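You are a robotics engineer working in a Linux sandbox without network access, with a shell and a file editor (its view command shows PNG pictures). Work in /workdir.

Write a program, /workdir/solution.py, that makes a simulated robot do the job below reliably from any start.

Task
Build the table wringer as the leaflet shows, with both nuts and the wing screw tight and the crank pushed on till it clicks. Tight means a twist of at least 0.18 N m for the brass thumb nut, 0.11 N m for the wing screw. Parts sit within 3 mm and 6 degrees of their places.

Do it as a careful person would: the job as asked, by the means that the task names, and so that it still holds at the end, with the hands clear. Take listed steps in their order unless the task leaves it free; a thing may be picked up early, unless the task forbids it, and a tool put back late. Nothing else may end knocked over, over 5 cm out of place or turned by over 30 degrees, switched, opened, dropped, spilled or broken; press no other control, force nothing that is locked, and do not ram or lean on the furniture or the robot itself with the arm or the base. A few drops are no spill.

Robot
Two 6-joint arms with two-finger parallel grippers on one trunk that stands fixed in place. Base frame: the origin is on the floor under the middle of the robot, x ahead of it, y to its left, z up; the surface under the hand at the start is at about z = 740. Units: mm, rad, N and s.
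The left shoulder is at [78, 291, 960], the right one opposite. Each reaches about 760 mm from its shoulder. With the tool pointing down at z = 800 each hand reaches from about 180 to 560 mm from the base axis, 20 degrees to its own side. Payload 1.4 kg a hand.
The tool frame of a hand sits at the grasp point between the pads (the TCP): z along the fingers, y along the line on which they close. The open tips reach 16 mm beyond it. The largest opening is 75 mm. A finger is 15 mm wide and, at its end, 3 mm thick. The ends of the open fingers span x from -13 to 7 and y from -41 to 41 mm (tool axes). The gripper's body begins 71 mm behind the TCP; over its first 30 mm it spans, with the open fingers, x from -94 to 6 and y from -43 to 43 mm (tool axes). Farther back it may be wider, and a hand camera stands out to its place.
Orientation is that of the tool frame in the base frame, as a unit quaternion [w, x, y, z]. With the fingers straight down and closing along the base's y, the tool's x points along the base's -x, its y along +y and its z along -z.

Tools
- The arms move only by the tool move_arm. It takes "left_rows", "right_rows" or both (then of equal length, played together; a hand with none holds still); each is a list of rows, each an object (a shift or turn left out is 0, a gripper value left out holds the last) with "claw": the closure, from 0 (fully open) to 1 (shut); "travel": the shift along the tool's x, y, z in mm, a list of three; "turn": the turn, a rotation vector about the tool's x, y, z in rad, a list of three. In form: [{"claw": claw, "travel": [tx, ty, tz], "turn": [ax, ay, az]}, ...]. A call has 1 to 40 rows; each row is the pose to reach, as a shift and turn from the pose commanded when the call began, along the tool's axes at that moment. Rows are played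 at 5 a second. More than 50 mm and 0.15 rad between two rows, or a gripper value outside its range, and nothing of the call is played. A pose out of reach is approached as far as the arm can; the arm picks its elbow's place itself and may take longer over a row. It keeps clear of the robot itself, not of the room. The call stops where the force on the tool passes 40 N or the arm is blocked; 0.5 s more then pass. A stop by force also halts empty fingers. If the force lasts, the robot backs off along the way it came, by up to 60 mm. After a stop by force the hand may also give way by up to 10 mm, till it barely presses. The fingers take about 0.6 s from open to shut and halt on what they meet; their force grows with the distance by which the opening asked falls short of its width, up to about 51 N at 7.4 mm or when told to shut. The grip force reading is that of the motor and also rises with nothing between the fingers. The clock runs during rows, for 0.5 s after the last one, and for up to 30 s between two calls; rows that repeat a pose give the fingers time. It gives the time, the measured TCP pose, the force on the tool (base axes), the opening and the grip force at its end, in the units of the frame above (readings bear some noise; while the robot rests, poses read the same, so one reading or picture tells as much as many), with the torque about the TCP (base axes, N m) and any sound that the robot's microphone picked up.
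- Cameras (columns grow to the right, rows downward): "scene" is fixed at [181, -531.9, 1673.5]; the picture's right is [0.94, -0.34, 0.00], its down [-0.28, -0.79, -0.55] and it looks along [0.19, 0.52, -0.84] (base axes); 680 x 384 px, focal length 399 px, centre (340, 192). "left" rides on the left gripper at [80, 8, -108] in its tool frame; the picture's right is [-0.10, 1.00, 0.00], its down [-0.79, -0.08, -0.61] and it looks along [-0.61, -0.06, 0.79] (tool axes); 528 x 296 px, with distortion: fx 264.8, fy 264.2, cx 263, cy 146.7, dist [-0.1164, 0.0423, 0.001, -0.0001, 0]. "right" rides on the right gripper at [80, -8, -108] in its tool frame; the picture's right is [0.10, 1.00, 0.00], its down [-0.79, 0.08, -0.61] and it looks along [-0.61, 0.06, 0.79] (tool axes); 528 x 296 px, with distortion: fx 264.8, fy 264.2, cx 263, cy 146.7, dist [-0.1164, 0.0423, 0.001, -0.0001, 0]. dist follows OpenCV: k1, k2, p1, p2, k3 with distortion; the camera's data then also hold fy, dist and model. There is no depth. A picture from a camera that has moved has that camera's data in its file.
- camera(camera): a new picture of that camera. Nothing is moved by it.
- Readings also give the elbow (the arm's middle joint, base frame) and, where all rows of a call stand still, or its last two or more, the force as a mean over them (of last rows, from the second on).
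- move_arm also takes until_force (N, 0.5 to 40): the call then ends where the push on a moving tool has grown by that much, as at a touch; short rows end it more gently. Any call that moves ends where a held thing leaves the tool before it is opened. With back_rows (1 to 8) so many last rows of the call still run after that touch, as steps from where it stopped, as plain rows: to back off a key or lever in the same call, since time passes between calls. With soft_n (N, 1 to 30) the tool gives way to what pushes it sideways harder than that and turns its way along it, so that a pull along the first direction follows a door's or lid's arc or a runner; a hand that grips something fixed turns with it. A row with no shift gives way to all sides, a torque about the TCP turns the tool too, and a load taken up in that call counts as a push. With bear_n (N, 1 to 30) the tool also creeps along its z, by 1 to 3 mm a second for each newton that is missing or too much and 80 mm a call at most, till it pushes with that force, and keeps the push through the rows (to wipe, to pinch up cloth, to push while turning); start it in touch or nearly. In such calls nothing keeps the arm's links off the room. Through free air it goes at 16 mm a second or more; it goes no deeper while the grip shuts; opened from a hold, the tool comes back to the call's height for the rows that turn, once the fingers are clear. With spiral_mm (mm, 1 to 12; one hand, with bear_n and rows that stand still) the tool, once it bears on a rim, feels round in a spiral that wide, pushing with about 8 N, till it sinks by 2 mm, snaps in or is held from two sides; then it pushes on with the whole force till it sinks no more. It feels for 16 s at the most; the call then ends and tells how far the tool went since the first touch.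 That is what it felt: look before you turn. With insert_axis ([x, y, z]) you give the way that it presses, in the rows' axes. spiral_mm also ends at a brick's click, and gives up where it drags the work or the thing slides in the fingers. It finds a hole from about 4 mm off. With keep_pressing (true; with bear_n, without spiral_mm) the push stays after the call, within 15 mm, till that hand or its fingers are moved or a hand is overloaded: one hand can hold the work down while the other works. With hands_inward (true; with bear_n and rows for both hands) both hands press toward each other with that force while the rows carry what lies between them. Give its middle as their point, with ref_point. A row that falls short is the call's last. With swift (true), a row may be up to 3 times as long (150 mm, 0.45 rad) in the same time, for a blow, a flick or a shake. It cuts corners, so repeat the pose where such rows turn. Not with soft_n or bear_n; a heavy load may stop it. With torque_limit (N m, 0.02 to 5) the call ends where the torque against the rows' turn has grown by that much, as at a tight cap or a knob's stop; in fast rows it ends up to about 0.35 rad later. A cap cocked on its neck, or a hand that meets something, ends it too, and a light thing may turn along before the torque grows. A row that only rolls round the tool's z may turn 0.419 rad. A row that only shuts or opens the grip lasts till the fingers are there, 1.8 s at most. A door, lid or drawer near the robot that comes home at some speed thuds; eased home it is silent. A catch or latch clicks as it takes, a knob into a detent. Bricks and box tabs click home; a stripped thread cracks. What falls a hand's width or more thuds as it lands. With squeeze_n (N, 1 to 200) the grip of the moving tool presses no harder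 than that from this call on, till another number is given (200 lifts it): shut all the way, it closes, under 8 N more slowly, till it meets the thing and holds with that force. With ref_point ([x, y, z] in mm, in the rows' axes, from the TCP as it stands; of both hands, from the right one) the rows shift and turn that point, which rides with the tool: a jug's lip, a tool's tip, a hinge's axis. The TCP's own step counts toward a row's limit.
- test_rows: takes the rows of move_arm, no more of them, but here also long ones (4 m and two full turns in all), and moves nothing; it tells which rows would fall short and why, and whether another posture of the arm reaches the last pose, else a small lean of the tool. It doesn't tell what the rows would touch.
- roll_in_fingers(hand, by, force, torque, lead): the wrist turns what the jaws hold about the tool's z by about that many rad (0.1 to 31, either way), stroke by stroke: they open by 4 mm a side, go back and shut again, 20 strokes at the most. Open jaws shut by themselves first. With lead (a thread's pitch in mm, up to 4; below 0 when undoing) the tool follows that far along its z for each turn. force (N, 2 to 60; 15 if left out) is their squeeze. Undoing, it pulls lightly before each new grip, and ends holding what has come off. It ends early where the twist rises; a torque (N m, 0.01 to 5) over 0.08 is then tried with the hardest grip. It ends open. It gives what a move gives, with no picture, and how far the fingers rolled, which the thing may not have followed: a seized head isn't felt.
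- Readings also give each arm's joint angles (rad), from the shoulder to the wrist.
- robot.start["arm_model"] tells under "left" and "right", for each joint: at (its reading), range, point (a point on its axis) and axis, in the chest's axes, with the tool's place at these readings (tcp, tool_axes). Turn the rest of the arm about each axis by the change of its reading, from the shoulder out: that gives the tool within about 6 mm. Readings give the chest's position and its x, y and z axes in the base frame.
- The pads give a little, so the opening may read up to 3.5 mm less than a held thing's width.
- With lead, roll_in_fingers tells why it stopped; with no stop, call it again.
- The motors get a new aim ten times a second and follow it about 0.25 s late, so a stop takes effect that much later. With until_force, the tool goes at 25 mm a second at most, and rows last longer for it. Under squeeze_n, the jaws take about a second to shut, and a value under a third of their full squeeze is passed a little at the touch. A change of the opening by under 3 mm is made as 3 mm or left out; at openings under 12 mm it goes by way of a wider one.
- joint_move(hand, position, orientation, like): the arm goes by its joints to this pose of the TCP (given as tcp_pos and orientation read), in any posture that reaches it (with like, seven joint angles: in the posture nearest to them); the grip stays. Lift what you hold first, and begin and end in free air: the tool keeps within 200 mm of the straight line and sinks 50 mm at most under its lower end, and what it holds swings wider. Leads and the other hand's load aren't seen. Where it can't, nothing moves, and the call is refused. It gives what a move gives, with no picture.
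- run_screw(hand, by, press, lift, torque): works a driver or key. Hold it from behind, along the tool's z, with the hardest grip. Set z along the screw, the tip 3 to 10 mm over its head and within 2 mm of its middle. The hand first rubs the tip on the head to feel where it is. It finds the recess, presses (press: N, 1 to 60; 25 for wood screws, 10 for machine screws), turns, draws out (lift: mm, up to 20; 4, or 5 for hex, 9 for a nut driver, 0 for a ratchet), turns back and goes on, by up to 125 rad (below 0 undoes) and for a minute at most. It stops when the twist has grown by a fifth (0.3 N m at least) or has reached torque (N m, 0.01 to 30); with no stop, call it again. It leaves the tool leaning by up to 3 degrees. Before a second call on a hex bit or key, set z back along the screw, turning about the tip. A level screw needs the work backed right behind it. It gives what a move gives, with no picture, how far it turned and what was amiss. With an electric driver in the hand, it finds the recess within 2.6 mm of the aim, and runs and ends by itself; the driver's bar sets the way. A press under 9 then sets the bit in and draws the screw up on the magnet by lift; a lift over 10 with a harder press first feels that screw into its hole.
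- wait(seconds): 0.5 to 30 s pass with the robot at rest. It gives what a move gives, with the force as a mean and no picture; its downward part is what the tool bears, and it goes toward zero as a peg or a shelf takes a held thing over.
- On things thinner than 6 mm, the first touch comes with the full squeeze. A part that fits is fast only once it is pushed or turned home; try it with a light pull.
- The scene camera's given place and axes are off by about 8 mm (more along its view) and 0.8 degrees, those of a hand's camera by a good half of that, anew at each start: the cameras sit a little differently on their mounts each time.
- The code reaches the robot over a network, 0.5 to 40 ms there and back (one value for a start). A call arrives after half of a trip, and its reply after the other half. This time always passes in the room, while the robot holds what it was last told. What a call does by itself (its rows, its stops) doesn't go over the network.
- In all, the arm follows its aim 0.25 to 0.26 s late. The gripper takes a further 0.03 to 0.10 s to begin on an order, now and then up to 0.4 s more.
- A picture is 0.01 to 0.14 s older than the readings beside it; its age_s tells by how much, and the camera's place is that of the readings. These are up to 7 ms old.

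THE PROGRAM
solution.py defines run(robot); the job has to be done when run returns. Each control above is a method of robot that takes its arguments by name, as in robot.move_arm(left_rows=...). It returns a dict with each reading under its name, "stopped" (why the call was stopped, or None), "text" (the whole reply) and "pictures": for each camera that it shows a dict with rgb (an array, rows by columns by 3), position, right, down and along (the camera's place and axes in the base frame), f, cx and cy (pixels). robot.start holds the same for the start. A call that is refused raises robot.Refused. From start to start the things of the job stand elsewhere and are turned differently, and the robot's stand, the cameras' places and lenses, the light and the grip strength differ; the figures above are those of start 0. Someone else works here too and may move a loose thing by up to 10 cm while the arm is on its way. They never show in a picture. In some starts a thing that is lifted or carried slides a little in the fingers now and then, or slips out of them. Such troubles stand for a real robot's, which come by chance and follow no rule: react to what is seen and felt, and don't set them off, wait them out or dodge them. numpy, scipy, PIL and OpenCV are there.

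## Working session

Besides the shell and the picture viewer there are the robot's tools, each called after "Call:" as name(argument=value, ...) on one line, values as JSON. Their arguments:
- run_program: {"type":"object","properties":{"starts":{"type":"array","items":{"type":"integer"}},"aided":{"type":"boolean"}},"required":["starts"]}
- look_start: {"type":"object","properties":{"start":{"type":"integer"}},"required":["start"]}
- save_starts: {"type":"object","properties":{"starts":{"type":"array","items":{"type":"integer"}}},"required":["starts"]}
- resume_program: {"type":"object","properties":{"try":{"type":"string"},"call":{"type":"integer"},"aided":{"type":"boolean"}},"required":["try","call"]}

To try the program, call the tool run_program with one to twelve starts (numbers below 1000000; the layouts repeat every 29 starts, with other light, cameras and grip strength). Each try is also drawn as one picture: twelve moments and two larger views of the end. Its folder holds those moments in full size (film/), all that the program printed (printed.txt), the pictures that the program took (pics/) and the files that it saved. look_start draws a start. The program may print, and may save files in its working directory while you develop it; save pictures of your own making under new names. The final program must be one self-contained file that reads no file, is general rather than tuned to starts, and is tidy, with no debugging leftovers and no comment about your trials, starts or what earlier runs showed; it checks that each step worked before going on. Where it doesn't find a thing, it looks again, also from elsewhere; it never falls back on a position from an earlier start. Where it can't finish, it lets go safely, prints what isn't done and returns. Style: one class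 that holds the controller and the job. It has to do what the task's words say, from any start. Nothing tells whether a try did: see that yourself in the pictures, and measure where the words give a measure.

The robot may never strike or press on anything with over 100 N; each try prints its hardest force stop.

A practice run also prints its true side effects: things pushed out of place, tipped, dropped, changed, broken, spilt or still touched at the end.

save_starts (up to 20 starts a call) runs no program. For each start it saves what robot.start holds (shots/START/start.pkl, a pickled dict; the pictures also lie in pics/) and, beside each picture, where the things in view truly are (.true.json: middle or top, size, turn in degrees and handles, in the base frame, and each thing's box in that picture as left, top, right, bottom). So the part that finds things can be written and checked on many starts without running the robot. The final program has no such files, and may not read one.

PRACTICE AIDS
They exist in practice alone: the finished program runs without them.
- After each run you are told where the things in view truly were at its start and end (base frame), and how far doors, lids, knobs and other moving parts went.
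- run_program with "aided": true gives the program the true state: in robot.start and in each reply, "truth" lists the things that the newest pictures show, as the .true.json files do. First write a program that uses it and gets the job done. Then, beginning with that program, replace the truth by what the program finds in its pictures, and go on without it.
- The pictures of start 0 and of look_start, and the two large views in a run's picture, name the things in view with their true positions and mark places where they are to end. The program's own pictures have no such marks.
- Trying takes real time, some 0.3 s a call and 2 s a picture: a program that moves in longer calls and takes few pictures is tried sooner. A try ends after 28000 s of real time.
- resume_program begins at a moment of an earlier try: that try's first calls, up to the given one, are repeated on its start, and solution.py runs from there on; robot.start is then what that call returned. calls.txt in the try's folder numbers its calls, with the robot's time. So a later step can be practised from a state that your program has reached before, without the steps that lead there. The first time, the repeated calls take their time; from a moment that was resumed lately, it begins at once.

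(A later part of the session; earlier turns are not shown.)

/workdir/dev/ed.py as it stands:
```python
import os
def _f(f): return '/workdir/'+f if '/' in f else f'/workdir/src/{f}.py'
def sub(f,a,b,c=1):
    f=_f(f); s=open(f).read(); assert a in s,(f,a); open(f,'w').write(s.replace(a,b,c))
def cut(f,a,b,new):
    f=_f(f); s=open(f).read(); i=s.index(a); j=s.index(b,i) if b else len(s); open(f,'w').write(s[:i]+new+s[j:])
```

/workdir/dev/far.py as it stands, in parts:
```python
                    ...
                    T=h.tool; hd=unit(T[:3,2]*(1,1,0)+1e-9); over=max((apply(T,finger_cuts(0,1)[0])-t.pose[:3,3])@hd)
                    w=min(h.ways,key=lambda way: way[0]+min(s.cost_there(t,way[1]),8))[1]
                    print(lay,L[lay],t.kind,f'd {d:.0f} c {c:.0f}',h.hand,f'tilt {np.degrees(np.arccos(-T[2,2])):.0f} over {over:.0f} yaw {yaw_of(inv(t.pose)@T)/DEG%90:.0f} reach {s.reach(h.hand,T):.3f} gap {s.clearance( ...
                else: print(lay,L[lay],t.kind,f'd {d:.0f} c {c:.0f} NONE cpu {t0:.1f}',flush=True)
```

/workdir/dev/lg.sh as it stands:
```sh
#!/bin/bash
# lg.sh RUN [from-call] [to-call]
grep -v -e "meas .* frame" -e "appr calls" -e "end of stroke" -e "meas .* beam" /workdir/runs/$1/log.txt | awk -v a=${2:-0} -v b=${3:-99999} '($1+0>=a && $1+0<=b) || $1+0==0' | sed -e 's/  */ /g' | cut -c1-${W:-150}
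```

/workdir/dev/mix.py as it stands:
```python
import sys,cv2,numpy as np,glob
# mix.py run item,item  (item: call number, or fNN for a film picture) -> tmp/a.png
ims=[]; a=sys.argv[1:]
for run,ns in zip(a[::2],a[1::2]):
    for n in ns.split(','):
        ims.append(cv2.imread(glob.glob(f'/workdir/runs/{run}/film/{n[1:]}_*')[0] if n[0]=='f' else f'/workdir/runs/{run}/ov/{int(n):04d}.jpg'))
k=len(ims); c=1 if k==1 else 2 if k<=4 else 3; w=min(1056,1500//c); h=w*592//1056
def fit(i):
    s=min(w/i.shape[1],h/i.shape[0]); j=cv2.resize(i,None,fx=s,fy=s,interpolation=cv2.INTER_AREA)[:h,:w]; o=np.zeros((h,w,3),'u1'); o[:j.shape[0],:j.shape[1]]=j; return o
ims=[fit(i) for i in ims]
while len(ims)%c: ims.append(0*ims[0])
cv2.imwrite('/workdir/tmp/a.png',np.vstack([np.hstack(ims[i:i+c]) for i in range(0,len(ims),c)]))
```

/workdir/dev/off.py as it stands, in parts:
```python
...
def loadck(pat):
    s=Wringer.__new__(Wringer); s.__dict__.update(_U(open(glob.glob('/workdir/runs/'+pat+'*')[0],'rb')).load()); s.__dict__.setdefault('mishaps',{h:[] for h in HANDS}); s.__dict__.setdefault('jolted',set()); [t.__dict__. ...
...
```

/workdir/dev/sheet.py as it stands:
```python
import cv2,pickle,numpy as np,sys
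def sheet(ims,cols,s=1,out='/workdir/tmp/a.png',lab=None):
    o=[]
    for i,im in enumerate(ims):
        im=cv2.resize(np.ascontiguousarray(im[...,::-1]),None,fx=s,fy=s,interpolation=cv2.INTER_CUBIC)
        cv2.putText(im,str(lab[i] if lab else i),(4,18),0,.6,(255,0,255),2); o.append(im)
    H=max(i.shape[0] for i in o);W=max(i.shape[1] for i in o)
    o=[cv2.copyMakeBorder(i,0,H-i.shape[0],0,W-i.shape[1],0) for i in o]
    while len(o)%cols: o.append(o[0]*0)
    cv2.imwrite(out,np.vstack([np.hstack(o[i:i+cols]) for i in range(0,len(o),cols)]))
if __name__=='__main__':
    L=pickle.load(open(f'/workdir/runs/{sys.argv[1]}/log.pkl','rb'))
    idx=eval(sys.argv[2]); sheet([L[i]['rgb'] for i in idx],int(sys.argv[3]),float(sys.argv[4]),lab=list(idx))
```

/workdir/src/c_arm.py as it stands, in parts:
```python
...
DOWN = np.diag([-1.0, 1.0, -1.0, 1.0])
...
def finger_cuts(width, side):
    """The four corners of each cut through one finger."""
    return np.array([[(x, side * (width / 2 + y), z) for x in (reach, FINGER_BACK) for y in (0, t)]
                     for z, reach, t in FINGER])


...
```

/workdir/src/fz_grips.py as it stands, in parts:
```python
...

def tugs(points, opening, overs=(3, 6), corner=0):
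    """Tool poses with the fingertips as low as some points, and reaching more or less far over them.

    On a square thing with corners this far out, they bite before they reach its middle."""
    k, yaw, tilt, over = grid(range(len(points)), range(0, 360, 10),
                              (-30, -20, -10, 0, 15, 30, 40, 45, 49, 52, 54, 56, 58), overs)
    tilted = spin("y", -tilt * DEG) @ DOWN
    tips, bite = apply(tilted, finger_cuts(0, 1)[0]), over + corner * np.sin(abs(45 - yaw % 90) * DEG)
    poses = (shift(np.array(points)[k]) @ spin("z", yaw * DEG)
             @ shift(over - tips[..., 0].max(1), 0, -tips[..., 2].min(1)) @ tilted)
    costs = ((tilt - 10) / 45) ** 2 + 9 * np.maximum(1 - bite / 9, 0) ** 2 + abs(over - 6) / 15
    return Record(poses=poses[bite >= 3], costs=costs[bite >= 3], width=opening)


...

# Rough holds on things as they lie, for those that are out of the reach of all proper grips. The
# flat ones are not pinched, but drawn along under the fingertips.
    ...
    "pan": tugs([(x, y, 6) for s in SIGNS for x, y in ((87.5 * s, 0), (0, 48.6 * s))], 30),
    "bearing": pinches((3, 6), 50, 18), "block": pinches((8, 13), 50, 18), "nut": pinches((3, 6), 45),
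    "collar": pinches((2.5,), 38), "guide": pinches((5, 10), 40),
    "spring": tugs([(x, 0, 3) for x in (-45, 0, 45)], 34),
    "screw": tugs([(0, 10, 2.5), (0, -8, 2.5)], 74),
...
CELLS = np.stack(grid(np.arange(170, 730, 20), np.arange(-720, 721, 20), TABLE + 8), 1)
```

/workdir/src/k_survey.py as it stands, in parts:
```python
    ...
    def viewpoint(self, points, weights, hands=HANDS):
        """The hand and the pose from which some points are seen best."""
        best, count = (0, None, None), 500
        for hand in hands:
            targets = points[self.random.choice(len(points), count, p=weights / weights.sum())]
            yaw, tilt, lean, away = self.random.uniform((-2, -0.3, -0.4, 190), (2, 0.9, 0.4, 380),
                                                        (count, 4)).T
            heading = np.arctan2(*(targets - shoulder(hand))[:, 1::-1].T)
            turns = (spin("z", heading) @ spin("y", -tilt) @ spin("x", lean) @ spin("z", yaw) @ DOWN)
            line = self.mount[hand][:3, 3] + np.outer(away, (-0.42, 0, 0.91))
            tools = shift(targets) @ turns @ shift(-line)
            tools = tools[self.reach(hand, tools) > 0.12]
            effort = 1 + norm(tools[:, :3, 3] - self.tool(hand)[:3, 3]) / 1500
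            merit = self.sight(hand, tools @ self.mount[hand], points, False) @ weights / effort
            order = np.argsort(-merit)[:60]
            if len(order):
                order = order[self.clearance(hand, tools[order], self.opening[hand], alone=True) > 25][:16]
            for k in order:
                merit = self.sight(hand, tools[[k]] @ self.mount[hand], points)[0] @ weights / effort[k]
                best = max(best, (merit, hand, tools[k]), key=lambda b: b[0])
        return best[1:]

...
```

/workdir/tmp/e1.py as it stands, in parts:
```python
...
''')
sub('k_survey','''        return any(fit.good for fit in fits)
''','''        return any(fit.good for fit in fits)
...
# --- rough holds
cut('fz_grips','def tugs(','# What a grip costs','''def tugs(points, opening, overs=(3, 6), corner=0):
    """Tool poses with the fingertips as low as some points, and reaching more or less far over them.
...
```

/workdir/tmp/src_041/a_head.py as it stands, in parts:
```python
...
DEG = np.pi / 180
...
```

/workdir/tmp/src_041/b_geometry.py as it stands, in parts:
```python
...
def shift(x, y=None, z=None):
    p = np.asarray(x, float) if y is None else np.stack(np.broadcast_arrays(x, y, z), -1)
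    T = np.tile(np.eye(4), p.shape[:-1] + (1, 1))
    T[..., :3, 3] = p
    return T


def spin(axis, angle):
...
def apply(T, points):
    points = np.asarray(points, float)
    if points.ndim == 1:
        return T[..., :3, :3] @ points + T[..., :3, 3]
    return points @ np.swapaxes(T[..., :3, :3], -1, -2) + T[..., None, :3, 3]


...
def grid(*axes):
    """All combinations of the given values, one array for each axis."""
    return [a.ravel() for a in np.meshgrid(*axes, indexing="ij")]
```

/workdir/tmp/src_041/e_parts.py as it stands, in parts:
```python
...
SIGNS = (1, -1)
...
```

Call:
run_program(starts=[178,185,173,186,182,188])

```text
start 178: the program ran to its end; ended at 280 s after 136 calls; force stops 0; side effects: none; picture: runs/042_start178/film.png
truly, at the start (base frame, mm): wringer frame middle [571.0, 16.0, 849.0], turned -105.0 degrees; drip pan middle [383.0, 407.0, 750.0], turned -25.0 degrees; bronze bearing middle [353.0, 157.0, 751.0], turned 6.0 degrees; pressure block middle [551.0, -412.0, 753.0], turned 122.0 degrees; bronze bearing middle [736.0, 242.0, 751.0], turned 37.0 degrees; pressure block middle [296.0, -408.0, 753.0], turned -96.0 degrees; wooden roller middle [532.0, 307.0, 770.0], turned 1.0 degrees; top roller middle [614.0, 318.0, 770.0], turned -179.0 degrees; leaf spring middle [404.0, -37.0, 750.0], turned 92.0 degrees; top beam middle [313.0, -51.0, 750.0], turned -93.0 degrees; steel collar middle [371.0, -417.0, 746.0], turned 154.0 degrees; feed board middle [492.0, -252.0, 746.0], turned -84.0 degrees; cloth guide middle [414.0, -256.0, 751.0], turned 61.0 degrees; steel collar middle [558.0, -308.0, 746.0], turned -22.0 degrees; feed board middle [697.0, -497.0, 746.0], turned -167.0 degrees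; cloth guide middle [403.0, -186.0, 751.0], turned 80.0 degrees
truly, at the end (base frame, mm): wringer frame middle [416.0, 31.0, 849.0], turned -125.0 degrees; drip pan middle [383.0, 407.0, 750.0], turned -25.0 degrees; bronze bearing middle [353.0, 157.0, 751.0], turned 6.0 degrees; pressure block middle [551.0, -412.0, 753.0], turned 122.0 degrees; bronze bearing middle [729.0, 219.0, 751.0], turned 33.0 degrees; pressure block middle [296.0, -408.0, 753.0], turned -96.0 degrees; wooden roller middle [532.0, 307.0, 770.0], turned 1.0 degrees; top roller middle [614.0, 318.0, 770.0], turned -179.0 degrees; leaf spring middle [399.0, -510.0, 750.0], turned 31.0 degrees; top beam middle [419.0, 541.0, 750.0], turned -30.0 degrees; steel collar middle [371.0, -417.0, 746.0], turned 154.0 degrees; feed board middle [492.0, -252.0, 746.0], turned -84.0 degrees; cloth guide middle [414.0, -256.0, 751.0], turned 61.0 degrees; steel collar middle [558.0, -308.0, 746.0], turned -22.0 degrees; feed board middle [697.0, -497.0, 746.0], turned -167.0 degrees; brass thumb nut middle [354.0, -252.0, 748.0], turned -98.0 degrees
Setback: no camera can be brought to where it is needed.
CRASH <run_path>.Setback: not found: bearing

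start 185: the program ran to its end; ended at 331 s after 169 calls; force stops 0; side effects: none; picture: runs/042_start185/film.png
truly, at the start (base frame, mm): wringer frame middle [574.0, 25.0, 849.0], turned 84.0 degrees; drip pan middle [376.0, 358.0, 750.0], turned -86.0 degrees; bronze bearing middle [457.0, 90.0, 751.0], turned -34.0 degrees; pressure block middle [455.0, -94.0, 753.0], turned -88.0 degrees; bronze bearing middle [349.0, 209.0, 751.0], turned 53.0 degrees; pressure block middle [347.0, -486.0, 753.0], turned 83.0 degrees; wooden roller middle [526.0, 330.0, 770.0], turned 27.0 degrees; top roller middle [594.0, 376.0, 770.0], turned -153.0 degrees; leaf spring middle [370.0, 16.0, 750.0], turned -89.0 degrees; top beam middle [294.0, -62.0, 750.0], turned -95.0 degrees; steel collar middle [248.0, -226.0, 746.0], turned -166.0 degrees; feed board middle [470.0, -265.0, 746.0], turned -88.0 degrees; cloth guide middle [369.0, -156.0, 751.0], turned -173.0 degrees; steel collar middle [424.0, -147.0, 746.0], turned -66.0 degrees; feed board middle [718.0, -423.0, 746.0], turned -83.0 degrees; cloth guide middle [631.0, -159.0, 751.0], turned 38.0 degrees
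truly, at the end (base frame, mm): wringer frame middle [374.0, 42.0, 849.0], turned 45.0 degrees; drip pan middle [376.0, 358.0, 750.0], turned -86.0 degrees; bronze bearing middle [262.0, 574.0, 751.0], turned 90.0 degrees; pressure block middle [380.0, -239.0, 753.0], turned -120.0 degrees; bronze bearing middle [349.0, 209.0, 751.0], turned 53.0 degrees; pressure block middle [347.0, -486.0, 753.0], turned 83.0 degrees; wooden roller middle [526.0, 330.0, 770.0], turned 27.0 degrees; top roller middle [594.0, 376.0, 770.0], turned -153.0 degrees; leaf spring middle [350.0, 512.0, 750.0], turned 30.0 degrees; top beam middle [257.0, -506.0, 750.0], turned 90.0 degrees; steel collar middle [248.0, -226.0, 746.0], turned -166.0 degrees; feed board middle [470.0, -265.0, 746.0], turned -88.0 degrees; cloth guide middle [369.0, -156.0, 751.0], turned -173.0 degrees; steel collar middle [424.0, -147.0, 746.0], turned -66.0 degrees; feed board middle [548.0, -509.0, 746.0], turned -32.0 degrees; cloth guide middle [631.0, -159.0, 751.0], turned 38.0 degrees

start 173: the program ran to its end; ended at 339 s after 146 calls; force stops 0; side effects: none; picture: runs/042_start173/film.png
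truly, at the start (base frame, mm): wringer frame middle [532.0, 84.0, 849.0], turned -95.0 degrees; drip pan middle [394.0, 501.0, 750.0], turned 87.0 degrees; bronze bearing middle [459.0, 268.0, 751.0], turned 62.0 degrees; pressure block middle [319.0, -136.0, 753.0], turned -83.0 degrees; bronze bearing middle [699.0, 76.0, 751.0], turned -44.0 degrees; pressure block middle [793.0, -259.0, 753.0], turned 73.0 degrees; wooden roller middle [535.0, 385.0, 770.0], turned -7.0 degrees; top roller middle [618.0, 385.0, 770.0], turned 173.0 degrees; leaf spring middle [382.0, 78.0, 750.0], turned 72.0 degrees; top beam middle [298.0, 79.0, 750.0], turned 89.0 degrees; steel collar middle [373.0, -72.0, 746.0], turned -146.0 degrees; feed board middle [390.0, -202.0, 746.0], turned 91.0 degrees; cloth guide middle [465.0, -493.0, 751.0], turned -36.0 degrees; steel collar middle [327.0, -200.0, 746.0], turned 118.0 degrees; feed board middle [569.0, -150.0, 746.0], turned -124.0 degrees; cloth guide middle [490.0, -449.0, 751.0], turned -142.0 degrees
truly, at the end (base frame, mm): wringer frame middle [370.0, 105.0, 849.0], turned -135.0 degrees; drip pan middle [394.0, 501.0, 750.0], turned 87.0 degrees; pressure block middle [319.0, -136.0, 753.0], turned -83.0 degrees; bronze bearing middle [549.0, 222.0, 751.0], turned -40.0 degrees; pressure block middle [793.0, -259.0, 753.0], turned 73.0 degrees; wooden roller middle [535.0, 385.0, 770.0], turned -7.0 degrees; top roller middle [618.0, 385.0, 770.0], turned 173.0 degrees; leaf spring middle [307.0, 511.0, 750.0], turned 91.0 degrees; top beam middle [611.0, -448.0, 750.0], turned -29.0 degrees; steel collar middle [373.0, -72.0, 746.0], turned -146.0 degrees; feed board middle [390.0, -202.0, 746.0], turned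 91.0 degrees; cloth guide middle [465.0, -493.0, 751.0], turned -36.0 degrees; steel collar middle [327.0, -200.0, 746.0], turned 118.0 degrees; feed board middle [569.0, -150.0, 746.0], turned -124.0 degrees; cloth guide middle [490.0, -449.0, 751.0], turned -142.0 degrees; brass thumb nut middle [467.0, -393.0, 748.0], turned 161.0 degrees
Setback: no camera can be brought to where it is needed.

start 186: the program ran to its end; ended at 56 s after 44 calls; force stops 0; side effects: none; picture: runs/042_start186/film.png
truly, at the start (base frame, mm): wringer frame middle [573.0, -86.0, 849.0], turned -97.0 degrees; drip pan middle [402.0, 400.0, 750.0], turned 106.0 degrees; bronze bearing middle [436.0, 250.0, 751.0], turned 74.0 degrees; pressure block middle [384.0, -258.0, 753.0], turned 84.0 degrees; bronze bearing middle [369.0, 243.0, 751.0], turned -60.0 degrees; pressure block middle [406.0, -175.0, 753.0], turned -41.0 degrees; wooden roller middle [561.0, 220.0, 770.0], turned -18.0 degrees; top roller middle [642.0, 204.0, 770.0], turned 162.0 degrees; leaf spring middle [464.0, -76.0, 750.0], turned -88.0 degrees; top beam middle [391.0, -14.0, 750.0], turned -89.0 degrees; steel collar middle [450.0, 87.0, 746.0], turned 13.0 degrees; feed board middle [570.0, -315.0, 746.0], turned -88.0 degrees; cloth guide middle [677.0, -257.0, 751.0], turned -67.0 degrees; steel collar middle [715.0, -137.0, 746.0], turned -166.0 degrees; feed board middle [713.0, -418.0, 746.0], turned 25.0 degrees; cloth guide middle [632.0, -585.0, 751.0], turned 154.0 degrees
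truly, at the end (base frame, mm): wringer frame middle [573.0, -86.0, 849.0], turned -97.0 degrees; drip pan middle [402.0, 400.0, 750.0], turned 106.0 degrees; bronze bearing middle [436.0, 250.0, 751.0], turned 74.0 degrees; pressure block middle [384.0, -258.0, 753.0], turned 84.0 degrees; bronze bearing middle [369.0, 243.0, 751.0], turned -60.0 degrees; pressure block middle [406.0, -175.0, 753.0], turned -41.0 degrees; wooden roller middle [561.0, 220.0, 770.0], turned -18.0 degrees; top roller middle [642.0, 204.0, 770.0], turned 162.0 degrees; leaf spring middle [464.0, -76.0, 750.0], turned -88.0 degrees; top beam middle [391.0, -14.0, 750.0], turned -89.0 degrees; steel collar middle [450.0, 87.0, 746.0], turned 13.0 degrees; feed board middle [570.0, -315.0, 746.0], turned -88.0 degrees; cloth guide middle [677.0, -257.0, 751.0], turned -67.0 degrees; steel collar middle [715.0, -137.0, 746.0], turned -166.0 degrees; feed board middle [713.0, -418.0, 746.0], turned 25.0 degrees; cloth guide middle [632.0, -585.0, 751.0], turned 154.0 degrees
Setback: not found: collar.
Setback: not found: collar.
Setback: not found: collar.
Setback: not found: collar.
Setback: not found: collar.
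Setback: not found: collar.
Setback: not found: collar.
CRASH <run_path>.Setback: not found: collar

start 182: the program ran to its end; ended at 125 s after 70 calls; force stops 0; side effects: none; picture: runs/042_start182/film.png
truly, at the start (base frame, mm): wringer frame middle [570.0, 263.0, 849.0], turned 98.0 degrees; drip pan middle [329.0, 612.0, 750.0], turned 84.0 degrees; bronze bearing middle [277.0, 335.0, 751.0], turned -21.0 degrees; pressure block middle [441.0, 133.0, 753.0], turned -21.0 degrees; bronze bearing middle [258.0, 278.0, 751.0], turned -148.0 degrees; pressure block middle [401.0, 288.0, 753.0], turned 154.0 degrees; wooden roller middle [481.0, 576.0, 770.0], turned -17.0 degrees; top roller middle [563.0, 562.0, 770.0], turned 163.0 degrees; leaf spring middle [349.0, 204.0, 750.0], turned -92.0 degrees; top beam middle [296.0, 105.0, 750.0], turned -91.0 degrees; steel collar middle [483.0, -173.0, 746.0], turned 168.0 degrees; feed board middle [486.0, 9.0, 746.0], turned -102.0 degrees; cloth guide middle [393.0, -192.0, 751.0], turned 175.0 degrees; steel collar middle [326.0, -49.0, 746.0], turned -108.0 degrees; feed board middle [583.0, -24.0, 746.0], turned 101.0 degrees; cloth guide middle [346.0, -189.0, 751.0], turned -128.0 degrees
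truly, at the end (base frame, mm): wringer frame middle [570.0, 263.0, 849.0], turned 98.0 degrees; drip pan middle [329.0, 612.0, 750.0], turned 84.0 degrees; bronze bearing middle [277.0, 335.0, 751.0], turned -21.0 degrees; pressure block middle [441.0, 133.0, 753.0], turned -21.0 degrees; bronze bearing middle [258.0, 278.0, 751.0], turned -148.0 degrees; pressure block middle [401.0, 288.0, 753.0], turned 154.0 degrees; wooden roller middle [481.0, 576.0, 770.0], turned -17.0 degrees; top roller middle [563.0, 562.0, 770.0], turned 163.0 degrees; leaf spring middle [409.0, -268.0, 750.0], turned -179.0 degrees; top beam middle [301.0, 108.0, 750.0], turned -91.0 degrees; steel collar middle [483.0, -173.0, 746.0], turned 168.0 degrees; feed board middle [486.0, 9.0, 746.0], turned -102.0 degrees; feed board middle [583.0, -24.0, 746.0], turned 101.0 degrees; brass thumb nut middle [575.0, 94.0, 748.0], turned -98.0 degrees; brass thumb nut middle [412.0, -15.0, 748.0], turned -102.0 degrees; wing screw middle [718.0, -110.0, 748.0], turned -135.0 degrees
Setback: the beam slipped from the fingers.
Setback: not found: beam.
Setback: not found: beam.
Setback: not found: beam.
Setback: not found: beam.
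Setback: not found: beam.
Setback: not found: beam.
CRASH <run_path>.Setback: not found: beam

start 188: the program ran to its end; ended at 241 s after 123 calls; force stops 0; side effects: none; picture: runs/042_start188/film.png
truly, at the start (base frame, mm): wringer frame middle [464.0, 67.0, 849.0], turned -90.0 degrees; drip pan middle [371.0, 363.0, 750.0], turned -88.0 degrees; bronze bearing middle [600.0, 62.0, 751.0], turned -122.0 degrees; pressure block middle [650.0, -177.0, 753.0], turned 168.0 degrees; bronze bearing middle [592.0, 236.0, 751.0], turned 112.0 degrees; pressure block middle [500.0, -322.0, 753.0], turned 167.0 degrees; wooden roller middle [475.0, 389.0, 770.0], turned 3.0 degrees; top roller middle [557.0, 402.0, 770.0], turned -177.0 degrees; leaf spring middle [343.0, -48.0, 750.0], turned 93.0 degrees; top beam middle [285.0, 124.0, 750.0], turned 90.0 degrees; steel collar middle [306.0, -222.0, 746.0], turned -74.0 degrees; feed board middle [466.0, -170.0, 746.0], turned -96.0 degrees; cloth guide middle [709.0, -266.0, 751.0], turned 124.0 degrees; steel collar middle [367.0, -385.0, 746.0], turned -67.0 degrees; feed board middle [548.0, -201.0, 746.0], turned -92.0 degrees; cloth guide middle [603.0, -362.0, 751.0], turned 6.0 degrees
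truly, at the end (base frame, mm): wringer frame middle [356.0, 69.0, 849.0], turned -137.0 degrees; drip pan middle [371.0, 363.0, 750.0], turned -88.0 degrees; bronze bearing middle [600.0, 62.0, 751.0], turned -122.0 degrees; pressure block middle [504.0, -28.0, 753.0], turned 167.0 degrees; bronze bearing middle [592.0, 236.0, 751.0], turned 112.0 degrees; pressure block middle [500.0, -322.0, 753.0], turned 167.0 degrees; leaf spring middle [365.0, -452.0, 750.0], turned -30.0 degrees; top beam middle [306.0, 536.0, 750.0], turned -120.0 degrees; steel collar middle [306.0, -222.0, 746.0], turned -74.0 degrees; feed board middle [466.0, -170.0, 746.0], turned -96.0 degrees; cloth guide middle [709.0, -266.0, 751.0], turned 124.0 degrees; steel collar middle [367.0, -385.0, 746.0], turned -67.0 degrees; feed board middle [548.0, -201.0, 746.0], turned -92.0 degrees; cloth guide middle [603.0, -362.0, 751.0], turned 6.0 degrees; brass thumb nut middle [366.0, -214.0, 748.0], turned 36.0 degrees; brass thumb nut middle [465.0, -428.0, 748.0], turned -148.0 degrees
```

```bash
cd /workdir; export OMP_NUM_THREADS=1; W=170 dev/lg.sh 042_start186 | grep -v -E "Traceback|File|\^|~|^ " | tail -8; W=200 dev/lg.sh 042_start182 44 | grep -v -E "Traceback|File|\^|~|^ " | tail -22; cat > tmp/q3.py <<'E'
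exec(open('/workdir/dev/off.py').read())
s=loadck('042_start186/ck*crash')
print(s.viewpoint(CELLS,np.ones(len(CELLS))))
print(s.opening, [ (t.kind,t.lost) for t in s.things])
E
python3 tmp/q3.py
```

```text
44 56s CK survey cpu 68 rss 372
<run_path>.Setback: not found: collar

44 56s CK crash cpu 82 rss 372
44 55s PLAN pan left cost 2.2 tilt 20 lean 0 at [ 0. 48.6 13. ] [322.1 610.8 740. ] -> [356.4 219.8 762. ] cpu 0.3
44 55s PLAN wooden roller left cost 3.2 tilt 10 lean 0 at [19.1 0. -4.9] [477. 583.8 770. ] -> [356.4 219.8 828. ] cpu 1.2
44 55s PLAN top roller left cost 2.6 tilt 30 lean 0 at [ 2.5 0. -4.3] [555.5 560. 770. ] -> [356.4 219.8 864. ] cpu 0.7
44 55s next_walk cpu 181
44 55s PLAN spring right cost 2.3 tilt 30 lean 0 at [ 1.5 0. 16.4] [341.7 202.9 740. ] -> [ 400. -270. 740.] cpu 0.1
48 94s meas 48 spring share 1.00 n 77 sur 1 [ 0.2 -1.8 3. ] [-0.2 -0.2 -0.3]
53 100s shut 11.4 [5.0, 6.4, 5.5]
55 102s load 55 spring share 1.00 n 41 w 11.4 [ 0.3 -0. 0.5] [-0.2 0.3 0.1]
57 106s load 57 spring share 1.00 n 40 w 11.4 [0.7 0. 0.9] [-0.1 -0.1 0.1]
62 112s meas 62 spring share 0.97 n 76 sur 2 [3.8 1.6 1.1] [-0. -0.2 0.4]
62 112s PLAN beam right cost 2.0 tilt 10 lean 0 at [ 0.3 0. 10. ] [288.3 104. 740. ] -> [ 400. -330. 740.] cpu 0.0
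69 123s shut 53.9 [-2.7, -4.6, 2.9]
70 124s > move_arm | stopped in row 6 (right hand): the held thing left the tool; the commanded pose is now the measured one
70 124s RECOVER
70 124s RECOVER
70 124s RECOVER
70 124s RECOVER
70 124s RECOVER
70 124s RECOVER
<run_path>.Setback: not found: beam

70 124s CK crash cpu 262 rss 388
(None, None)
{'left': 5, 'right': 5} [('frame', False), ('leaflet', False), ('beam', False), ('spring', False), ('wooden roller', False), ('pan', False), ('top roller', False), ('board', False), ('crank', False), ('board', False), ('holder', False), ('nut', False), ('block', False), ('block', False), ('nut', False), ('guide', False), ('guide', False), ('bearing', False), ('collar', False), ('screw', False), ('bearing', False), ('cradle', False)]
```

```bash
cd /workdir; grep -n "^FAR\|FAR =\|FAR," src/*.py | head -3; for s in 178 185 173 188; do echo == $s; W=150 dev/lg.sh 042_start$s | grep -v -E "Traceback|File|\^|~|^ " | sed -n '/TUG/,$p' | grep -v PLAN | head -48; done
```

```text
src/d_shapes.py:101:FAR = 64.0
src/d_shapes.py:110:        model.field = np.full(size, FAR, "f4")
src/i_motion.py:135:            a, b = corners.min(0) - FAR, corners.max(0) + FAR
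== 178
124 245s TUG bearing left [743. 241.1 740. ] z [ 78. 22. -59.] y [-27. 96. 0.] reach 0.093 tip [-2.1 0.8 10.4]
128 267s meas 128 bearing share 0.91 n 181 sur 4 [ 0.5 -3.3 -2.2] [0.1 0.1 1.1]
129 269s mv [-1.4 1.4 -2.3] [0.2 0.3 0.5] dz 2.6 F [-14.7, 2.6, 2.8] [-0.02, 0.11, -0.07] 49.7
130 270s mv [-2. 1. -1.1] [0.3 0. 0.3] dz 2.2 F [-14.8, 3.2, 4.3] [-0.01, 0.11, -0.11] 49.7
133 276s mv [-2.4 -0.1 0.8] [ 0.1 -0.4 0. ] dz 1.4 F [-2.1, 0.3, 2.4] [0.03, 0.11, -0.08] 27.4
135 280s mv [ 2.3 -2.1 4.1] [-0. -0.2 -0.1] dz -4.4 F [2.9, 0.4, -4.6] [-0.04, -0.09, -0.07] 50.4
136 280s RECOVER
136 280s SETBACK not found: bearing
136 280s RECOVER
<run_path>.Setback: not found: bearing

During handling of the above exception, another exception occurred:

<run_path>.Setback: not found: bearing

136 280s CK crash cpu 138 rss 343
== 185
158 294s TUG board right [ 708.7 -425.2 740. ] z [ 63. -14. -77.] y [22. 98. 0.] reach 0.142 tip [39.4 10.3 22.5]
160 310s meas 160 board share 0.88 n 232 sur 4 [ 3.1 -0.3 -2.8] [ 0.2 -0.2 0.3]
161 311s mv [-0.6 -0.6 -1.7] [ 0.4 0.2 -0.2] dz 1.7 F [-0.7, -1.6, 3.7] [0.0, 0.12, -0.05] 24.5
162 312s mv [-0.9 -0.4 -1.9] [ 0.4 -0.1 -0. ] dz 2.0 F [0.0, -0.8, 3.6] [-0.01, 0.09, -0.08] 24.5
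164 321s mv [-25. 2.1 3.4] [-1.1 -5.2 -0.9] dz 13.9 F [6.0, -1.0, 2.4] [0.0, 0.01, -0.05] 24.4
166 325s mv [-0.1 -0.2 3.1] [-0.1 -0.3 -0.2] dz -2.1 F [1.4, -1.7, -4.2] [-0.03, -0.06, -0.05] 24.5
167 325s meas 167 board share 0.89 n 121 sur 0 [ 2.3 -0.4 -0. ] [-0. -0. 0.]
167 325s tugged to [ 541.3 -512.7 740. ]
== 173
117 255s TUG screw right [ 546.4 -309.9 747.8] z [ 23. -12. -97.] y [45. 89. 0.] reach 0.239 tip [-0.2 -3.9 30.6]
121 276s meas 121 screw share 0.90 n 151 sur 1 [-0.7 -0.3 0.2] [0. 0.7 4.5]
122 278s mv [-1.1 2.9 -4.1] [-0.1 0.3 0.1] dz 4.1 F [-1.4, 1.3, 3.7] [0.05, 0.06, 0.04] 74.2
123 279s mv [-1.2 3. -3. ] [-0.3 0.1 0.1] dz 3.1 F [-5.2, 0.4, 1.6] [0.06, 0.08, 0.02] 74.2
128 298s mv [-0.9 1.8 -1. ] [ 0.2 -0.2 0.4] dz 1.2 F [-0.5, 0.9, 3.7] [-0.01, 0.09, -0.06] 6.5
130 302s mv [-1.4 2. 2.2] [-0.1 -0.7 -0.1] dz -1.8 F [0.7, -0.3, -3.8] [-0.01, -0.05, 0.07] 73.4
131 302s meas 131 screw share 0.79 n 123 sur 1 [-1.3 0.7 -0.8] [-0.1 1.4 -0.5]
131 302s tugged to [ 345.1 -425.6 747.8]
131 302s far block inf [np.float64(923.0), np.float64(733.0)]
131 302s far bearing inf [np.float64(679.0), np.float64(742.0)]
131 302s TUG bearing left [700.6 73.6 740. ] z [ 65. -44. -62.] y [56. 83. 0.] reach 0.113 tip [-1.6 -0.3 10.3]
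135 312s meas 135 bearing share 0.94 n 146 sur 1 [1.5 1.1 0.3] [0. 0. 0.6]
136 313s mv [-0.7 0.9 -1.6] [-0.2 0.3 0.2] dz 1.4 F [0.2, -0.2, 4.2] [0.06, 0.09, -0.01] 50.0
137 315s mv [-0.6 1.1 -1.4] [-0.2 0.2 0.1] dz 1.3 F [-13.3, 3.1, 4.5] [0.08, 0.07, -0.01] 50.0
141 329s mv [ 1.6 -0.1 -0.3] [-0.2 0.3 -0.8] dz -1.1 F [-1.5, -0.9, 2.9] [0.04, 0.11, 0.11] 27.7
143 333s mv [2.7 1.5 2.1] [-0.2 -0.5 0.1] dz -3.5 F [-0.6, 0.0, -4.3] [0.07, -0.1, -0.01] 49.7
144 333s meas 144 bearing share 0.96 n 101 sur 0 [0.4 0.1 0.4] [-0. 0. -0.1]
144 333s tugged to [552. 220.4 740. ]
== 188
108 195s TUG block right [ 655.6 -174.3 740. ] z [ 60. -23. -77.] y [36. 93. 0.] reach 0.183 tip [ 0.8 -0.1 11.5]
112 214s meas 112 block share 0.83 n 132 sur 2 [-2.1 2.8 -0.9] [ 0. 0.1 -1.2]
113 215s mv [ 0.6 -1. 0.8] [ 0. 0.3 -0.4] dz -0.9 F [-3.0, -1.5, 2.4] [0.03, 0.1, 0.1] 49.8
114 217s mv [-2.1 -2. -1.2] [ 0. 0.4 -0.2] dz 2.4 F [-7.6, -3.3, 2.8] [0.0, 0.13, 0.06] 49.8
118 230s mv [-1.4 1.4 0. ] [-0.1 0.5 -0.1] dz 0.8 F [-0.5, -0.1, 2.6] [-0.01, 0.1, 0.07] 27.2
120 234s mv [2.6 1.2 4. ] [ 0.1 0.1 -0. ] dz -4.8 F [0.6, 0.6, -3.7] [0.03, -0.02, 0.06] 50.3
121 234s meas 121 block share 0.99 n 93 sur 1 [ 1.4 -0.4 1.4] [-0.1 0.1 -0.5]
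121 234s tugged to [507.3 -20.7 740. ]
```

```bash
cd /workdir; export OMP_NUM_THREADS=1; cat > tmp/e4.py <<'E'
from ed import *
sub('k_survey','alone=True) > 25][:16]','alone=True) > 22][:16]')
cut('fz_grips','def tugs(','# Rough holds on things','''def tugs(points, opening, overs=(3, 6), corner=0, rolls=0):
    """Tool poses with the fingertips as low as some points, and reaching more or less far over them.

    On a square thing with corners this far out, they bite before they reach its middle. A hand that
    is rolled lifts its camera off the table, so that it can lie flatter and reach farther."""
    k, yaw, tilt, over = grid(range(len(points)), range(0, 360, 10),
                              (-30, -20, -10, 0, 15, 30, 40, 45, 49, 52, 54, 56, 58, 60, 63), overs)
    roll = np.broadcast_to(rolls, len(points))[k]
    tilted = spin("y", -tilt * DEG) @ DOWN @ spin("z", roll * DEG)
    tips = apply(tilted, np.concatenate([finger_cuts(opening, side)[0] for side in SIGNS]))
    poses = (shift(np.array(points)[k]) @ spin("z", yaw * DEG)
             @ shift(over - apply(tilted, finger_cuts(0, 1)[0])[..., 0].max(1), 0, -tips[..., 2].min(1)) @ tilted)
    bite = over + corner * np.sin(abs(45 - yaw % 90) * DEG)
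    costs = ((tilt - 10) / 45) ** 2 + 9 * np.maximum(1 - bite / 9, 0) ** 2 + abs(over - 6) / 15 + abs(roll) / 12
    return Record(poses=poses[bite >= 3], costs=costs[bite >= 3], width=opening)


def pinches(heights, opening, corner=0, rolls=0):
    return tugs([(0, 0, z) for z in heights], opening, np.arange(-9, 10, 2), corner, rolls)


''')
sub('fz_grips','''    "bearing": pinches((3, 6), 50, 18), "block": pinches((8, 13), 50, 18), "nut": pinches((3, 6), 45),
    "collar": pinches((2.5,), 38), "guide": pinches((5, 10), 40),
''','''    "bearing": pinches((3, 6), 50, 18), "block": pinches((8, 13, 16, 2.5, 2.5), 46, 18, (0, 0, 0, 28, -28)),
    "nut": pinches((3, 6), 45), "collar": pinches((2.5,), 38), "guide": pinches((5, 10), 40),
''')
E
PYTHONPATH=dev python3 tmp/e4.py; sed -i 's/w=min(h.ways,key=lambda way: way\[0\]+min(s.cost_there(t,way\[1\]),8))\[1\]/W=min(h.ways,key=lambda way: way.cost+min(s.cost_there(t,way.way),8)); w=W.way/; s/lift {h.lift}/lift {W.up[2]} rolled {T[2,1]:.2f} z {apply(T,[0,0,16])[2]-740:.0f}/' dev/far.py; python3 dev/far.py 28 4
for s in 155 161 157 159; do echo == $s; grep -E "SETBACK|its limit" runs/041_start$s/log.txt | cut -c1-170; done
```

```text
4 042_start178 bearing d 686 c inf left tilt 54 over 3 yaw 70 reach 0.100 gap 5.8 lift 7 rolled 0.00 z 11 ways 7 [-15. -26.   0.] then inf cpu 0.6
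4 042_start178 nut d 711 c inf right tilt 54 over 7 yaw 90 reach 0.012 gap 9.2 lift 55 rolled 0.00 z 11 ways 24 [-156.  -90.    0.] then 0.1 cpu 0.5
28 042_start173 screw d 517 c inf right tilt 15 over 34 yaw 15 reach 0.237 gap 7.4 lift 7 rolled 0.00 z 4 ways 24 [-52.  30.   0.] then inf cpu 0.2
28 042_start173 block d 734 c inf right tilt 60 over -1 yaw 38 reach 0.043 gap 5.1 lift 7 rolled 0.41 z 18 ways 22 [-30.   0.   0.] then inf cpu 0.7
28 042_start173 bearing d 680 c inf NONE cpu 0.4
== 155
235 430s SETBACK the bearing is not where it was
514 810s SETBACK the block does not sit in its place
550 851s SETBACK the block does not sit in its place
589 897s SETBACK the block does not sit in its place
== 161
190 326s SETBACK the bearing is not where it was
561 844s SETBACK the collar can't be made out in the fingers
== 157
158 314s   > move_arm | stops so far: 1, the hardest at 42 N stopped in row 4 (right hand): the force on the tool passed its limit at 42 N (the readings are from after th
159 317s   > move_arm | stops so far: 2, the hardest at 46 N stopped in row 8 (right hand): the force on the tool passed its limit at 46 N (the readings are from after th
475 840s   > move_arm | stops so far: 3, the hardest at 46 N stopped in row 18 (left hand): the force on the tool passed its limit at 43 N (the readings are from after th
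475 840s SETBACK the left hand was stopped: stopped in row 18 (left hand): the force on the tool passed its limit at 43 N (the readings are from after the stop); the comm
635 1092s SETBACK the block is not where it was
736 1262s SETBACK the beam is not where it was
823 1387s SETBACK the collar is out of reach
825 1393s SETBACK the collar is out of reach
828 1403s SETBACK the collar is out of reach
831 1414s SETBACK the collar is out of reach
833 1417s SETBACK the collar is out of reach
836 1425s SETBACK the collar is out of reach
840 1434s SETBACK the collar is out of reach
== 159
845 1368s   > move_arm | stops so far: 1, the hardest at 40 N stopped in row 1 (right hand): the force on the tool passed its limit at 40 N (the readings are from after t
847 1371s SETBACK the grip on the screw missed
853 1377s   > move_arm | stops so far: 2, the hardest at 45 N stopped in row 2 (right hand): the force on the tool passed its limit at 45 N (the readings are from after t
```

```bash
cd /workdir; F='grep -v -E "Traceback|File"'; W=190 dev/lg.sh 041_start155 484 640 | grep -v -E "Traceback|File|\^|~|^ " | grep -E "PLAN|creep|FEEL|GAUGE|SETBACK|load|shut" | head -44; echo; W=190 dev/lg.sh 041_start159 836 860 | grep -v -E "Traceback|File|\^|~|^ "; echo;  W=190 dev/lg.sh 041_start157 462 480 | grep -v -E "Traceback|File|\^|~|^ "; echo; W=190 dev/lg.sh 041_start161 548 566 | grep -v -E "Traceback|File|\^|~|^ "
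```

```text
484 776s load 484 block share 0.97 n 114 w 24.3 [0.1 0.1 0.4] [-0.1 0.3 -0.1]
486 780s load 486 block share 0.97 n 113 w 24.3 [-0. 0. 0.6] [-0. 0.6 0.1]
492 786s load 492 block share 0.98 n 113 w 24.2 [-0. 0. 0.6] [-0.1 1. -0. ]
500 794s creep to 46.5 True -0.3,0.4,65.6 -0.2,0.2,55.8 -0.4,0.1,53.0 0.3,-0.7,49.8 0.3,-0.3,48.3 0.1,0.3,46.9 F [-1.2, 0.4, 2.1]
503 797s creep to 38.5 True 0.1,0.3,46.9 -0.1,0.4,44.3 0.1,-0.6,41.4 -0.3,-0.8,38.6 F [-0.9, -1.4, 2.9]
508 802s creep to 18.0 True -0.5,-0.0,23.9 -0.6,-0.1,20.9 -0.7,-0.3,19.8 -0.6,-0.6,19.3 -0.7,-1.2,18.9 F [1.8, 0.3, 18.5]
511 806s GAUGE 511 block [ 0.7 0.6 19.2] True 0.54/68 0.48/84 0.90/93 [ 1. -3.4 0.3]
514 810s GAUGE 514 block [ 0.8 1.7 11.1] True 0.77/42 0.91/37 [-0.1 -0.1 0. ]
514 810s SETBACK the block does not sit in its place
514 810s PLAN block left cost 4.1 tilt 10 lean 0 at [ 0. 0. 21.] [394. 249.5 874.6] -> [393.5 248.7 881.5] cpu 0.0
522 821s shut 24.6 [-4.6, 1.5, 1.5]
524 823s load 524 block share 0.90 n 94 w 24.6 [-5.7 -0. -3.7] [ 0.2 21.6 -0.1]
526 825s load 526 block share 0.87 n 95 w 24.5 [ 0.3 0. -0.4] [ 0.1 -0. 0. ]
532 832s load 532 block share 0.89 n 95 w 24.5 [ 0.3 0. -0.5] [0.1 0.1 0. ]
539 838s creep to 46.5 True -0.7,1.3,63.8 -0.2,-0.7,55.6 -0.4,-0.2,53.4 -0.4,-0.1,51.5 0.2,0.5,49.0 0.0,0.9,46.3 F [-0.7, -0.4, 2.7]
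542 841s creep to 38.5 True 0.0,0.9,46.3 -0.0,0.1,43.3 -0.6,-0.5,41.3 -0.2,-0.5,38.8 F [0.6, 0.4, 2.7]
544 844s creep to 18.0 False -0.6,2.0,29.3 -0.1,2.1,27.7 F [-5.9, 1.1, 20.9]
547 848s GAUGE 547 block [ 0.8 0.1 19.9] True 0.66/63 0.65/79 0.85/95 [-1.1 -3. 0.5]
550 851s GAUGE 550 block [ 1. 0.3 19.1] True 0.73/45 0.69/45 0.97/48 [ 0.3 -2.5 0.3]
550 851s SETBACK the block does not sit in its place
550 851s PLAN block left cost 2.5 tilt 10 lean 0 at [ 0. 0. 21.] [394. 249.5 882.6] -> [393.5 248.7 881.5] cpu 0.0
558 861s shut 24.3 [0.1, -0.5, 3.2]
560 863s load 560 block share 0.96 n 114 w 24.3 [ 0.4 0.1 -0.5] [ 0.3 -0.8 -0.2]
562 865s load 562 block share 0.98 n 113 w 24.3 [ 0.5 0. -0.6] [ 0.4 -1.1 -0.2]
568 871s load 568 block share 0.97 n 113 w 24.3 [ 0.5 0. -0.6] [ 0.3 -1.2 -0.1]
574 877s creep to 46.5 True 0.1,2.6,61.9 0.2,2.7,56.7 0.4,2.3,54.8 -0.1,2.9,53.3 0.3,2.7,50.4 0.3,2.6,47.5 F [0.4, -0.3, 2.6]
577 880s creep to 38.5 True 0.3,2.6,47.5 -0.4,2.6,45.2 -0.7,3.3,42.8 0.7,1.8,39.4 F [1.1, 0.3, 3.6]
582 885s creep to 18.0 True -0.7,-0.3,23.6 -0.4,-0.5,21.3 -0.8,-0.7,19.6 -0.9,-0.7,19.1 -1.1,-0.7,18.7 F [-0.6, -0.6, 14.5]
585 889s GAUGE 585 block [ 0.8 0. 19.4] True 0.48/64 0.48/86 0.84/90 [-0.1 -3.3 0.2]
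589 897s GAUGE 589 block [ 1.1 -0.4 23.6] True 0.34/53 0.39/68 0.59/70 0.74/83 0.63/85 [ 0.2 -1.8 -0.3]
589 897s SETBACK the block does not sit in its place
589 897s PLAN block left cost 2.5 tilt 10 lean 0 at [ 0. 0. 21.] [394. 249.6 887.1] -> [393.4 248.8 881.5] cpu 0.0
597 912s shut 24.5 [3.0, -0.9, 4.0]
599 914s load 599 block share 0.93 n 113 w 24.5 [ 0.7 -0. 1.5] [ 0.7 -2.4 -0.5]
601 915s load 601 block share 0.93 n 112 w 24.5 [0.7 0. 1.5] [ 0.6 -2.4 -0.5]
607 922s load 607 block share 0.92 n 113 w 24.4 [-0.5 0. 1.4] [ 0.4 1. -0.5]
614 929s creep to 46.5 True 0.4,-2.8,62.4 0.2,-2.2,55.4 -0.6,-2.8,53.3 -0.7,-2.2,50.8 -0.5,-3.3,47.6 -0.7,-3.6,45.7 F [1.1, -1.0, 1.8]
617 931s creep to 38.5 True -0.7,-3.6,45.7 0.0,-2.4,44.1 -0.5,-2.0,41.6 -0.3,-2.0,38.4 F [-0.3, 1.2, 1.9]
622 936s creep to 18.0 False 0.1,-2.2,24.4 -0.5,-2.2,23.0 -0.6,-2.2,21.5 -0.3,-2.0,19.9 -0.0,-2.4,19.2 F [-6.0, 0.7, 16.5]
625 940s GAUGE 625 block [ 0.2 -0.3 1. ] True 0.93/74 [ 1.3 -0.1 0.6]
625 940s PLAN spring right cost 2.9 tilt 38 lean 0 at [ 1.8 0. 16.6] [ 370.4 -419.2 740. ] -> [520. 0. 740.] cpu 0.3
625 940s PLAN spring left cost 3.7 tilt 20 lean 0 at [ 1. 0. 16.2] [520. 0. 740.] -> [335.7 167.2 885. ] cpu 0.3
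631 954s shut 11.5 [-1.6, -1.2, 5.3]
633 956s load 633 spring share 1.00 n 39 w 11.5 [ 0.4 -0.1 0.5] [-0.2 -0.3 -0.4]

836 1354s CK nut cpu 118 rss 380
836 1354s INSTALL screw [ 0. 0. 167.]
836 1354s PLAN screw right cost 5.1 tilt -50 lean 0 at [ 0. 2.3 53.4] [ 420.2 -277.7 747.8] -> [359.5 74. 907. ] cpu 0.1
837 1358s ARRIVAL left [-7.7 -0.2 2.2]
840 1363s meas 840 screw share 0.86 n 82 sur 1 [-0.2 -0.4 0.7] [-0.1 0.6 -4. ]
845 1368s > move_arm | stops so far: 1, the hardest at 40 N stopped in row 1 (right hand): the force on the tool passed its limit at 40 N (the readings are from after the stop); the commande
845 1368s shut 63.3 [-2.4, -0.4, 0.9]
847 1371s SETBACK the grip on the screw missed
847 1371s INSTALL screw [ 0. 0. 167.]
847 1371s PLAN screw right cost 8.1 tilt -50 lean 0 at [ 0. 2.3 53.4] [ 419.9 -277.7 747.8] -> [359.5 74.1 907. ] cpu 0.4
849 1372s meas 849 screw share 0.88 n 97 sur 1 [ 0.9 -0.1 -2.5] [-0. -0. 4.]
853 1377s > move_arm | stops so far: 2, the hardest at 45 N stopped in row 2 (right hand): the force on the tool passed its limit at 45 N (the readings are from after the stop); the commande
854 1378s shut 49.3 [0.2, -1.3, 3.2]
856 1380s load 856 screw share 0.93 n 104 w 49.3 [-0. 0.7 -0.4] [ 3.1 0.2 -2.9]
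859 1387s load 859 screw share 0.95 n 103 w 49.3 [ 0. 0.6 -0.2] [ 3. -0.3 -2.9]

464 818s GAUGE 464 bearing [-0.5 1.9 -2.5] True 0.91/46 [-0.2 0.4 0.1]
464 818s CK bearing cpu 175 rss 548
464 818s INSTALL wooden roller [ 0. 0. 80.]
464 818s PLAN wooden roller left cost 5.6 tilt 20 lean 0 at [-18.3 0. -4.7] [567.2 229.3 770. ] -> [ 433.6 -168.1 820. ] cpu 1.4
468 828s meas 468 wooden roller share 0.84 n 33 sur 0 [0.6 1.2 0.2] [0. 0. 0.3]
472 833s shut 43.7 [6.4, -0.1, 2.7]
474 835s load 474 wooden roller share 0.16 n 84 w 43.7 [0. 0. 0.] [0. 0. 0.]
475 840s > move_arm | stops so far: 3, the hardest at 46 N stopped in row 18 (left hand): the force on the tool passed its limit at 43 N (the readings are from after the stop); the commanded
475 840s SETBACK the left hand was stopped: stopped in row 18 (left hand): the force on the tool passed its limit at 43 N (the readings are from after the stop); the commanded pose is now th
475 840s RECOVER
478 846s load 478 wooden roller share 0.83 n 51 w 43.7 [ 1.7 -0.1 -2.3] [ 0. 22.7 -0. ]
<run_path>.Setback: the collar is out of reach


550 826s GAUGE 550 beam [ 0.6 -0.7 0.2] True 0.96/186 [0.1 0.1 0.1]
550 826s CK beam cpu 128 rss 409
550 826s INSTALL collar [100. -16.5 192. ]
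550 826s PLAN collar left cost 3.2 tilt -10 lean 0 at [ 0.1 0. 11. ] [316.3 -42.6 740. ] -> [457.4 225.3 932. ] cpu 0.3
552 831s meas 552 collar share 0.93 n 66 sur 0 [0.4 1.2 0.1] [0. 0. 0.]
556 836s shut 18.7 [5.3, -5.1, 2.1]
558 838s load 558 collar share 0.75 n 64 w 18.7 [ 0.3 -0.1 -0.2] [0. 1.7 0. ]
560 843s load 560 collar share 0.38 n 64 w 18.7 [ 0.3 -0.1 -0.2] [0. 1.7 0. ]
561 844s SETBACK the collar can't be made out in the fingers
561 844s RECOVER
563 849s load 563 collar share 0.65 n 64 w 18.7 [ 0.3 -0. -0.2] [-0. 1.6 -0. ]
```

```bash
cd /workdir; for d in runs/03[6-9]_* runs/04[01]*; do [ -f $d/log.txt ] || continue; a=$(grep "GAUGE.*top roller" $d/log.txt | tail -1 | sed -e 's/.*top roller//' -e 's/True.*//' -e 's/  */ /g'); b=$(grep "GAUGE.*wooden roller" $d/log.txt | tail -1 | sed -e 's/.*wooden roller//' -e 's/True.*//' -e 's/  */ /g'); n=$(grep -c "SETBACK the block does not" $d/log.txt); [ -n "$a" ] && echo "${d#runs/} wood $b top $a blockfails $n"; done; python3 dev/mix.py 041_start159 840,849 041_start157 474,478
```

```text
036_start74 wood  [-1.4 -0.7 0.4] 0.97/33 [24. -0.1 0.3] top  [-1.2 0.2 -0.2] 0.95/84 [31. 0.1 0.2] blockfails 0
036_start76 wood  [-1.5 0.6 0.5] 0.94/16 [31. 0.1 -0.2] top  [ 0.6 -0.7 1.6] 0.96/51 [9. 0.4 0.2] blockfails 0
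036_start77 wood  [-1.8 -0.8 1.2] 1.00/19 [-31. 0.1 -0.1] top  [-0.7 -1. 0. ] 0.95/59 [-24. -0.5 0.1] blockfails 0
036_start78 wood  [ 0.8 -0.7 1.2] 0.98/57 [-31. 0.4 -0.1] top  [-1.5 -0.4 0.2] 0.95/41 [-31. 0. 0.] blockfails 0
036_start80 wood  [-1.4 1.1 -0.4] 1.00/29 [31. -0. 0.] top  [ 0.8 -0.2 -0.1] 0.96/68 [ 9. 0. -0.1] blockfails 0
038_start111 wood  [ 0.2 -0.4 0.9] 1.00/41 [-31. -0.2 -0.1] top  [ 1.4 0.7 -0.8] 0.66/14 0.48/18 0.28/15 0.30/21 0.33/24 [-24. 0.1 -0.1] blockfails 0
038_start88 wood  [ 1.6 0.6 -0.3] 0.89/31 [ 9. -0.4 0.1] top  [-1.7 1.1 -0.1] 1.00/32 [24. 0.1 0.2] blockfails 0
038_start96 wood  [-1.4 0.5 -0.2] 0.98/45 [-9. 0.2 -0.1] top  [-1.7 0. 0.3] 1.00/14 [-24. 0.2 -0.1] blockfails 0
040_start112 wood  [0.7 0.1 1.6] 0.88/32 [-31. 0.4 -0.1] top  [ 1.3 -0.2 1.4] 0.95/19 [-17. 0.1 0.2] blockfails 0
040_start113 wood  [-1.4 -0.2 -0.4] 1.00/15 [31. 0. -0.3] top  [-0.6 0.6 -1.5] 0.95/66 [-0. -0.6 0.2] blockfails 1
040_start114 wood  [-1.6 0.4 0.7] 1.00/16 [31. 0.2 -0.2] top  [-1.2 0.5 0.7] 0.95/21 [17. -0.2 0.2] blockfails 0
040_start119 wood  [-1.8 0.3 -0.1] 1.00/14 [31. 0.2 0. ] top  [ 0.7 -0.6 1.1] 0.94/66 [31. -0.1 -0.2] blockfails 0
040_start122 wood  [ 0.4 -1.3 -0.9] 0.98/63 [-24. -0.2 0.2] top  [-0.5 0. 1.3] 0.98/53 [-24. 0.2 -0.2] blockfails 0
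040_start123 wood  [-1.7 0.6 0. ] 1.00/16 [31. 0.2 -0.1] top  [-1.4 -0.4 0.8] 0.95/21 [17. -0. 0.4] blockfails 0
040_start124 wood  [-1.7 0.6 -0.6] 1.00/45 [-9. 0. -0.1] top  [-1.4 -0.6 0.5] 1.00/22 [ 9. -0.2 -0.1] blockfails 0
040_start133 wood  [-1.7 1. 2.4] 0.98/59 [-24. 0.1 -0.1] top  [ 1.7 -1.1 -1.4] 0.97/68 [-24. -0.2 -0. ] blockfails 0
041_start149 wood  [-1.4 0. 0.4]  top  [-0.2 -0.7 0.2]  blockfails 0
041_start155 wood  [-1.9 1.3 -2.6]  top  [ 1. -0.9 -1.5]  blockfails 3
041_start156 wood  [-0.7 -0.8 -0.5]  top  [-0. -0.9 -0.5]  blockfails 0
041_start157 wood  [ 1.2 0.3 -0.1]  top  [1.2 0.5 1.7]  blockfails 0
041_start158 wood  [ 1.3 -0.6 -0.1]  top  [ 0.5 -1. -0.4]  blockfails 0
041_start159 wood  [ 1.4 0.3 -0.8]  top  [-0.3 -0.4 -3.3]  blockfails 0
041_start161 wood  [ 2.2 0.3 -0.7]  top  [ 0.2 0.5 -0.1]  blockfails 0
```

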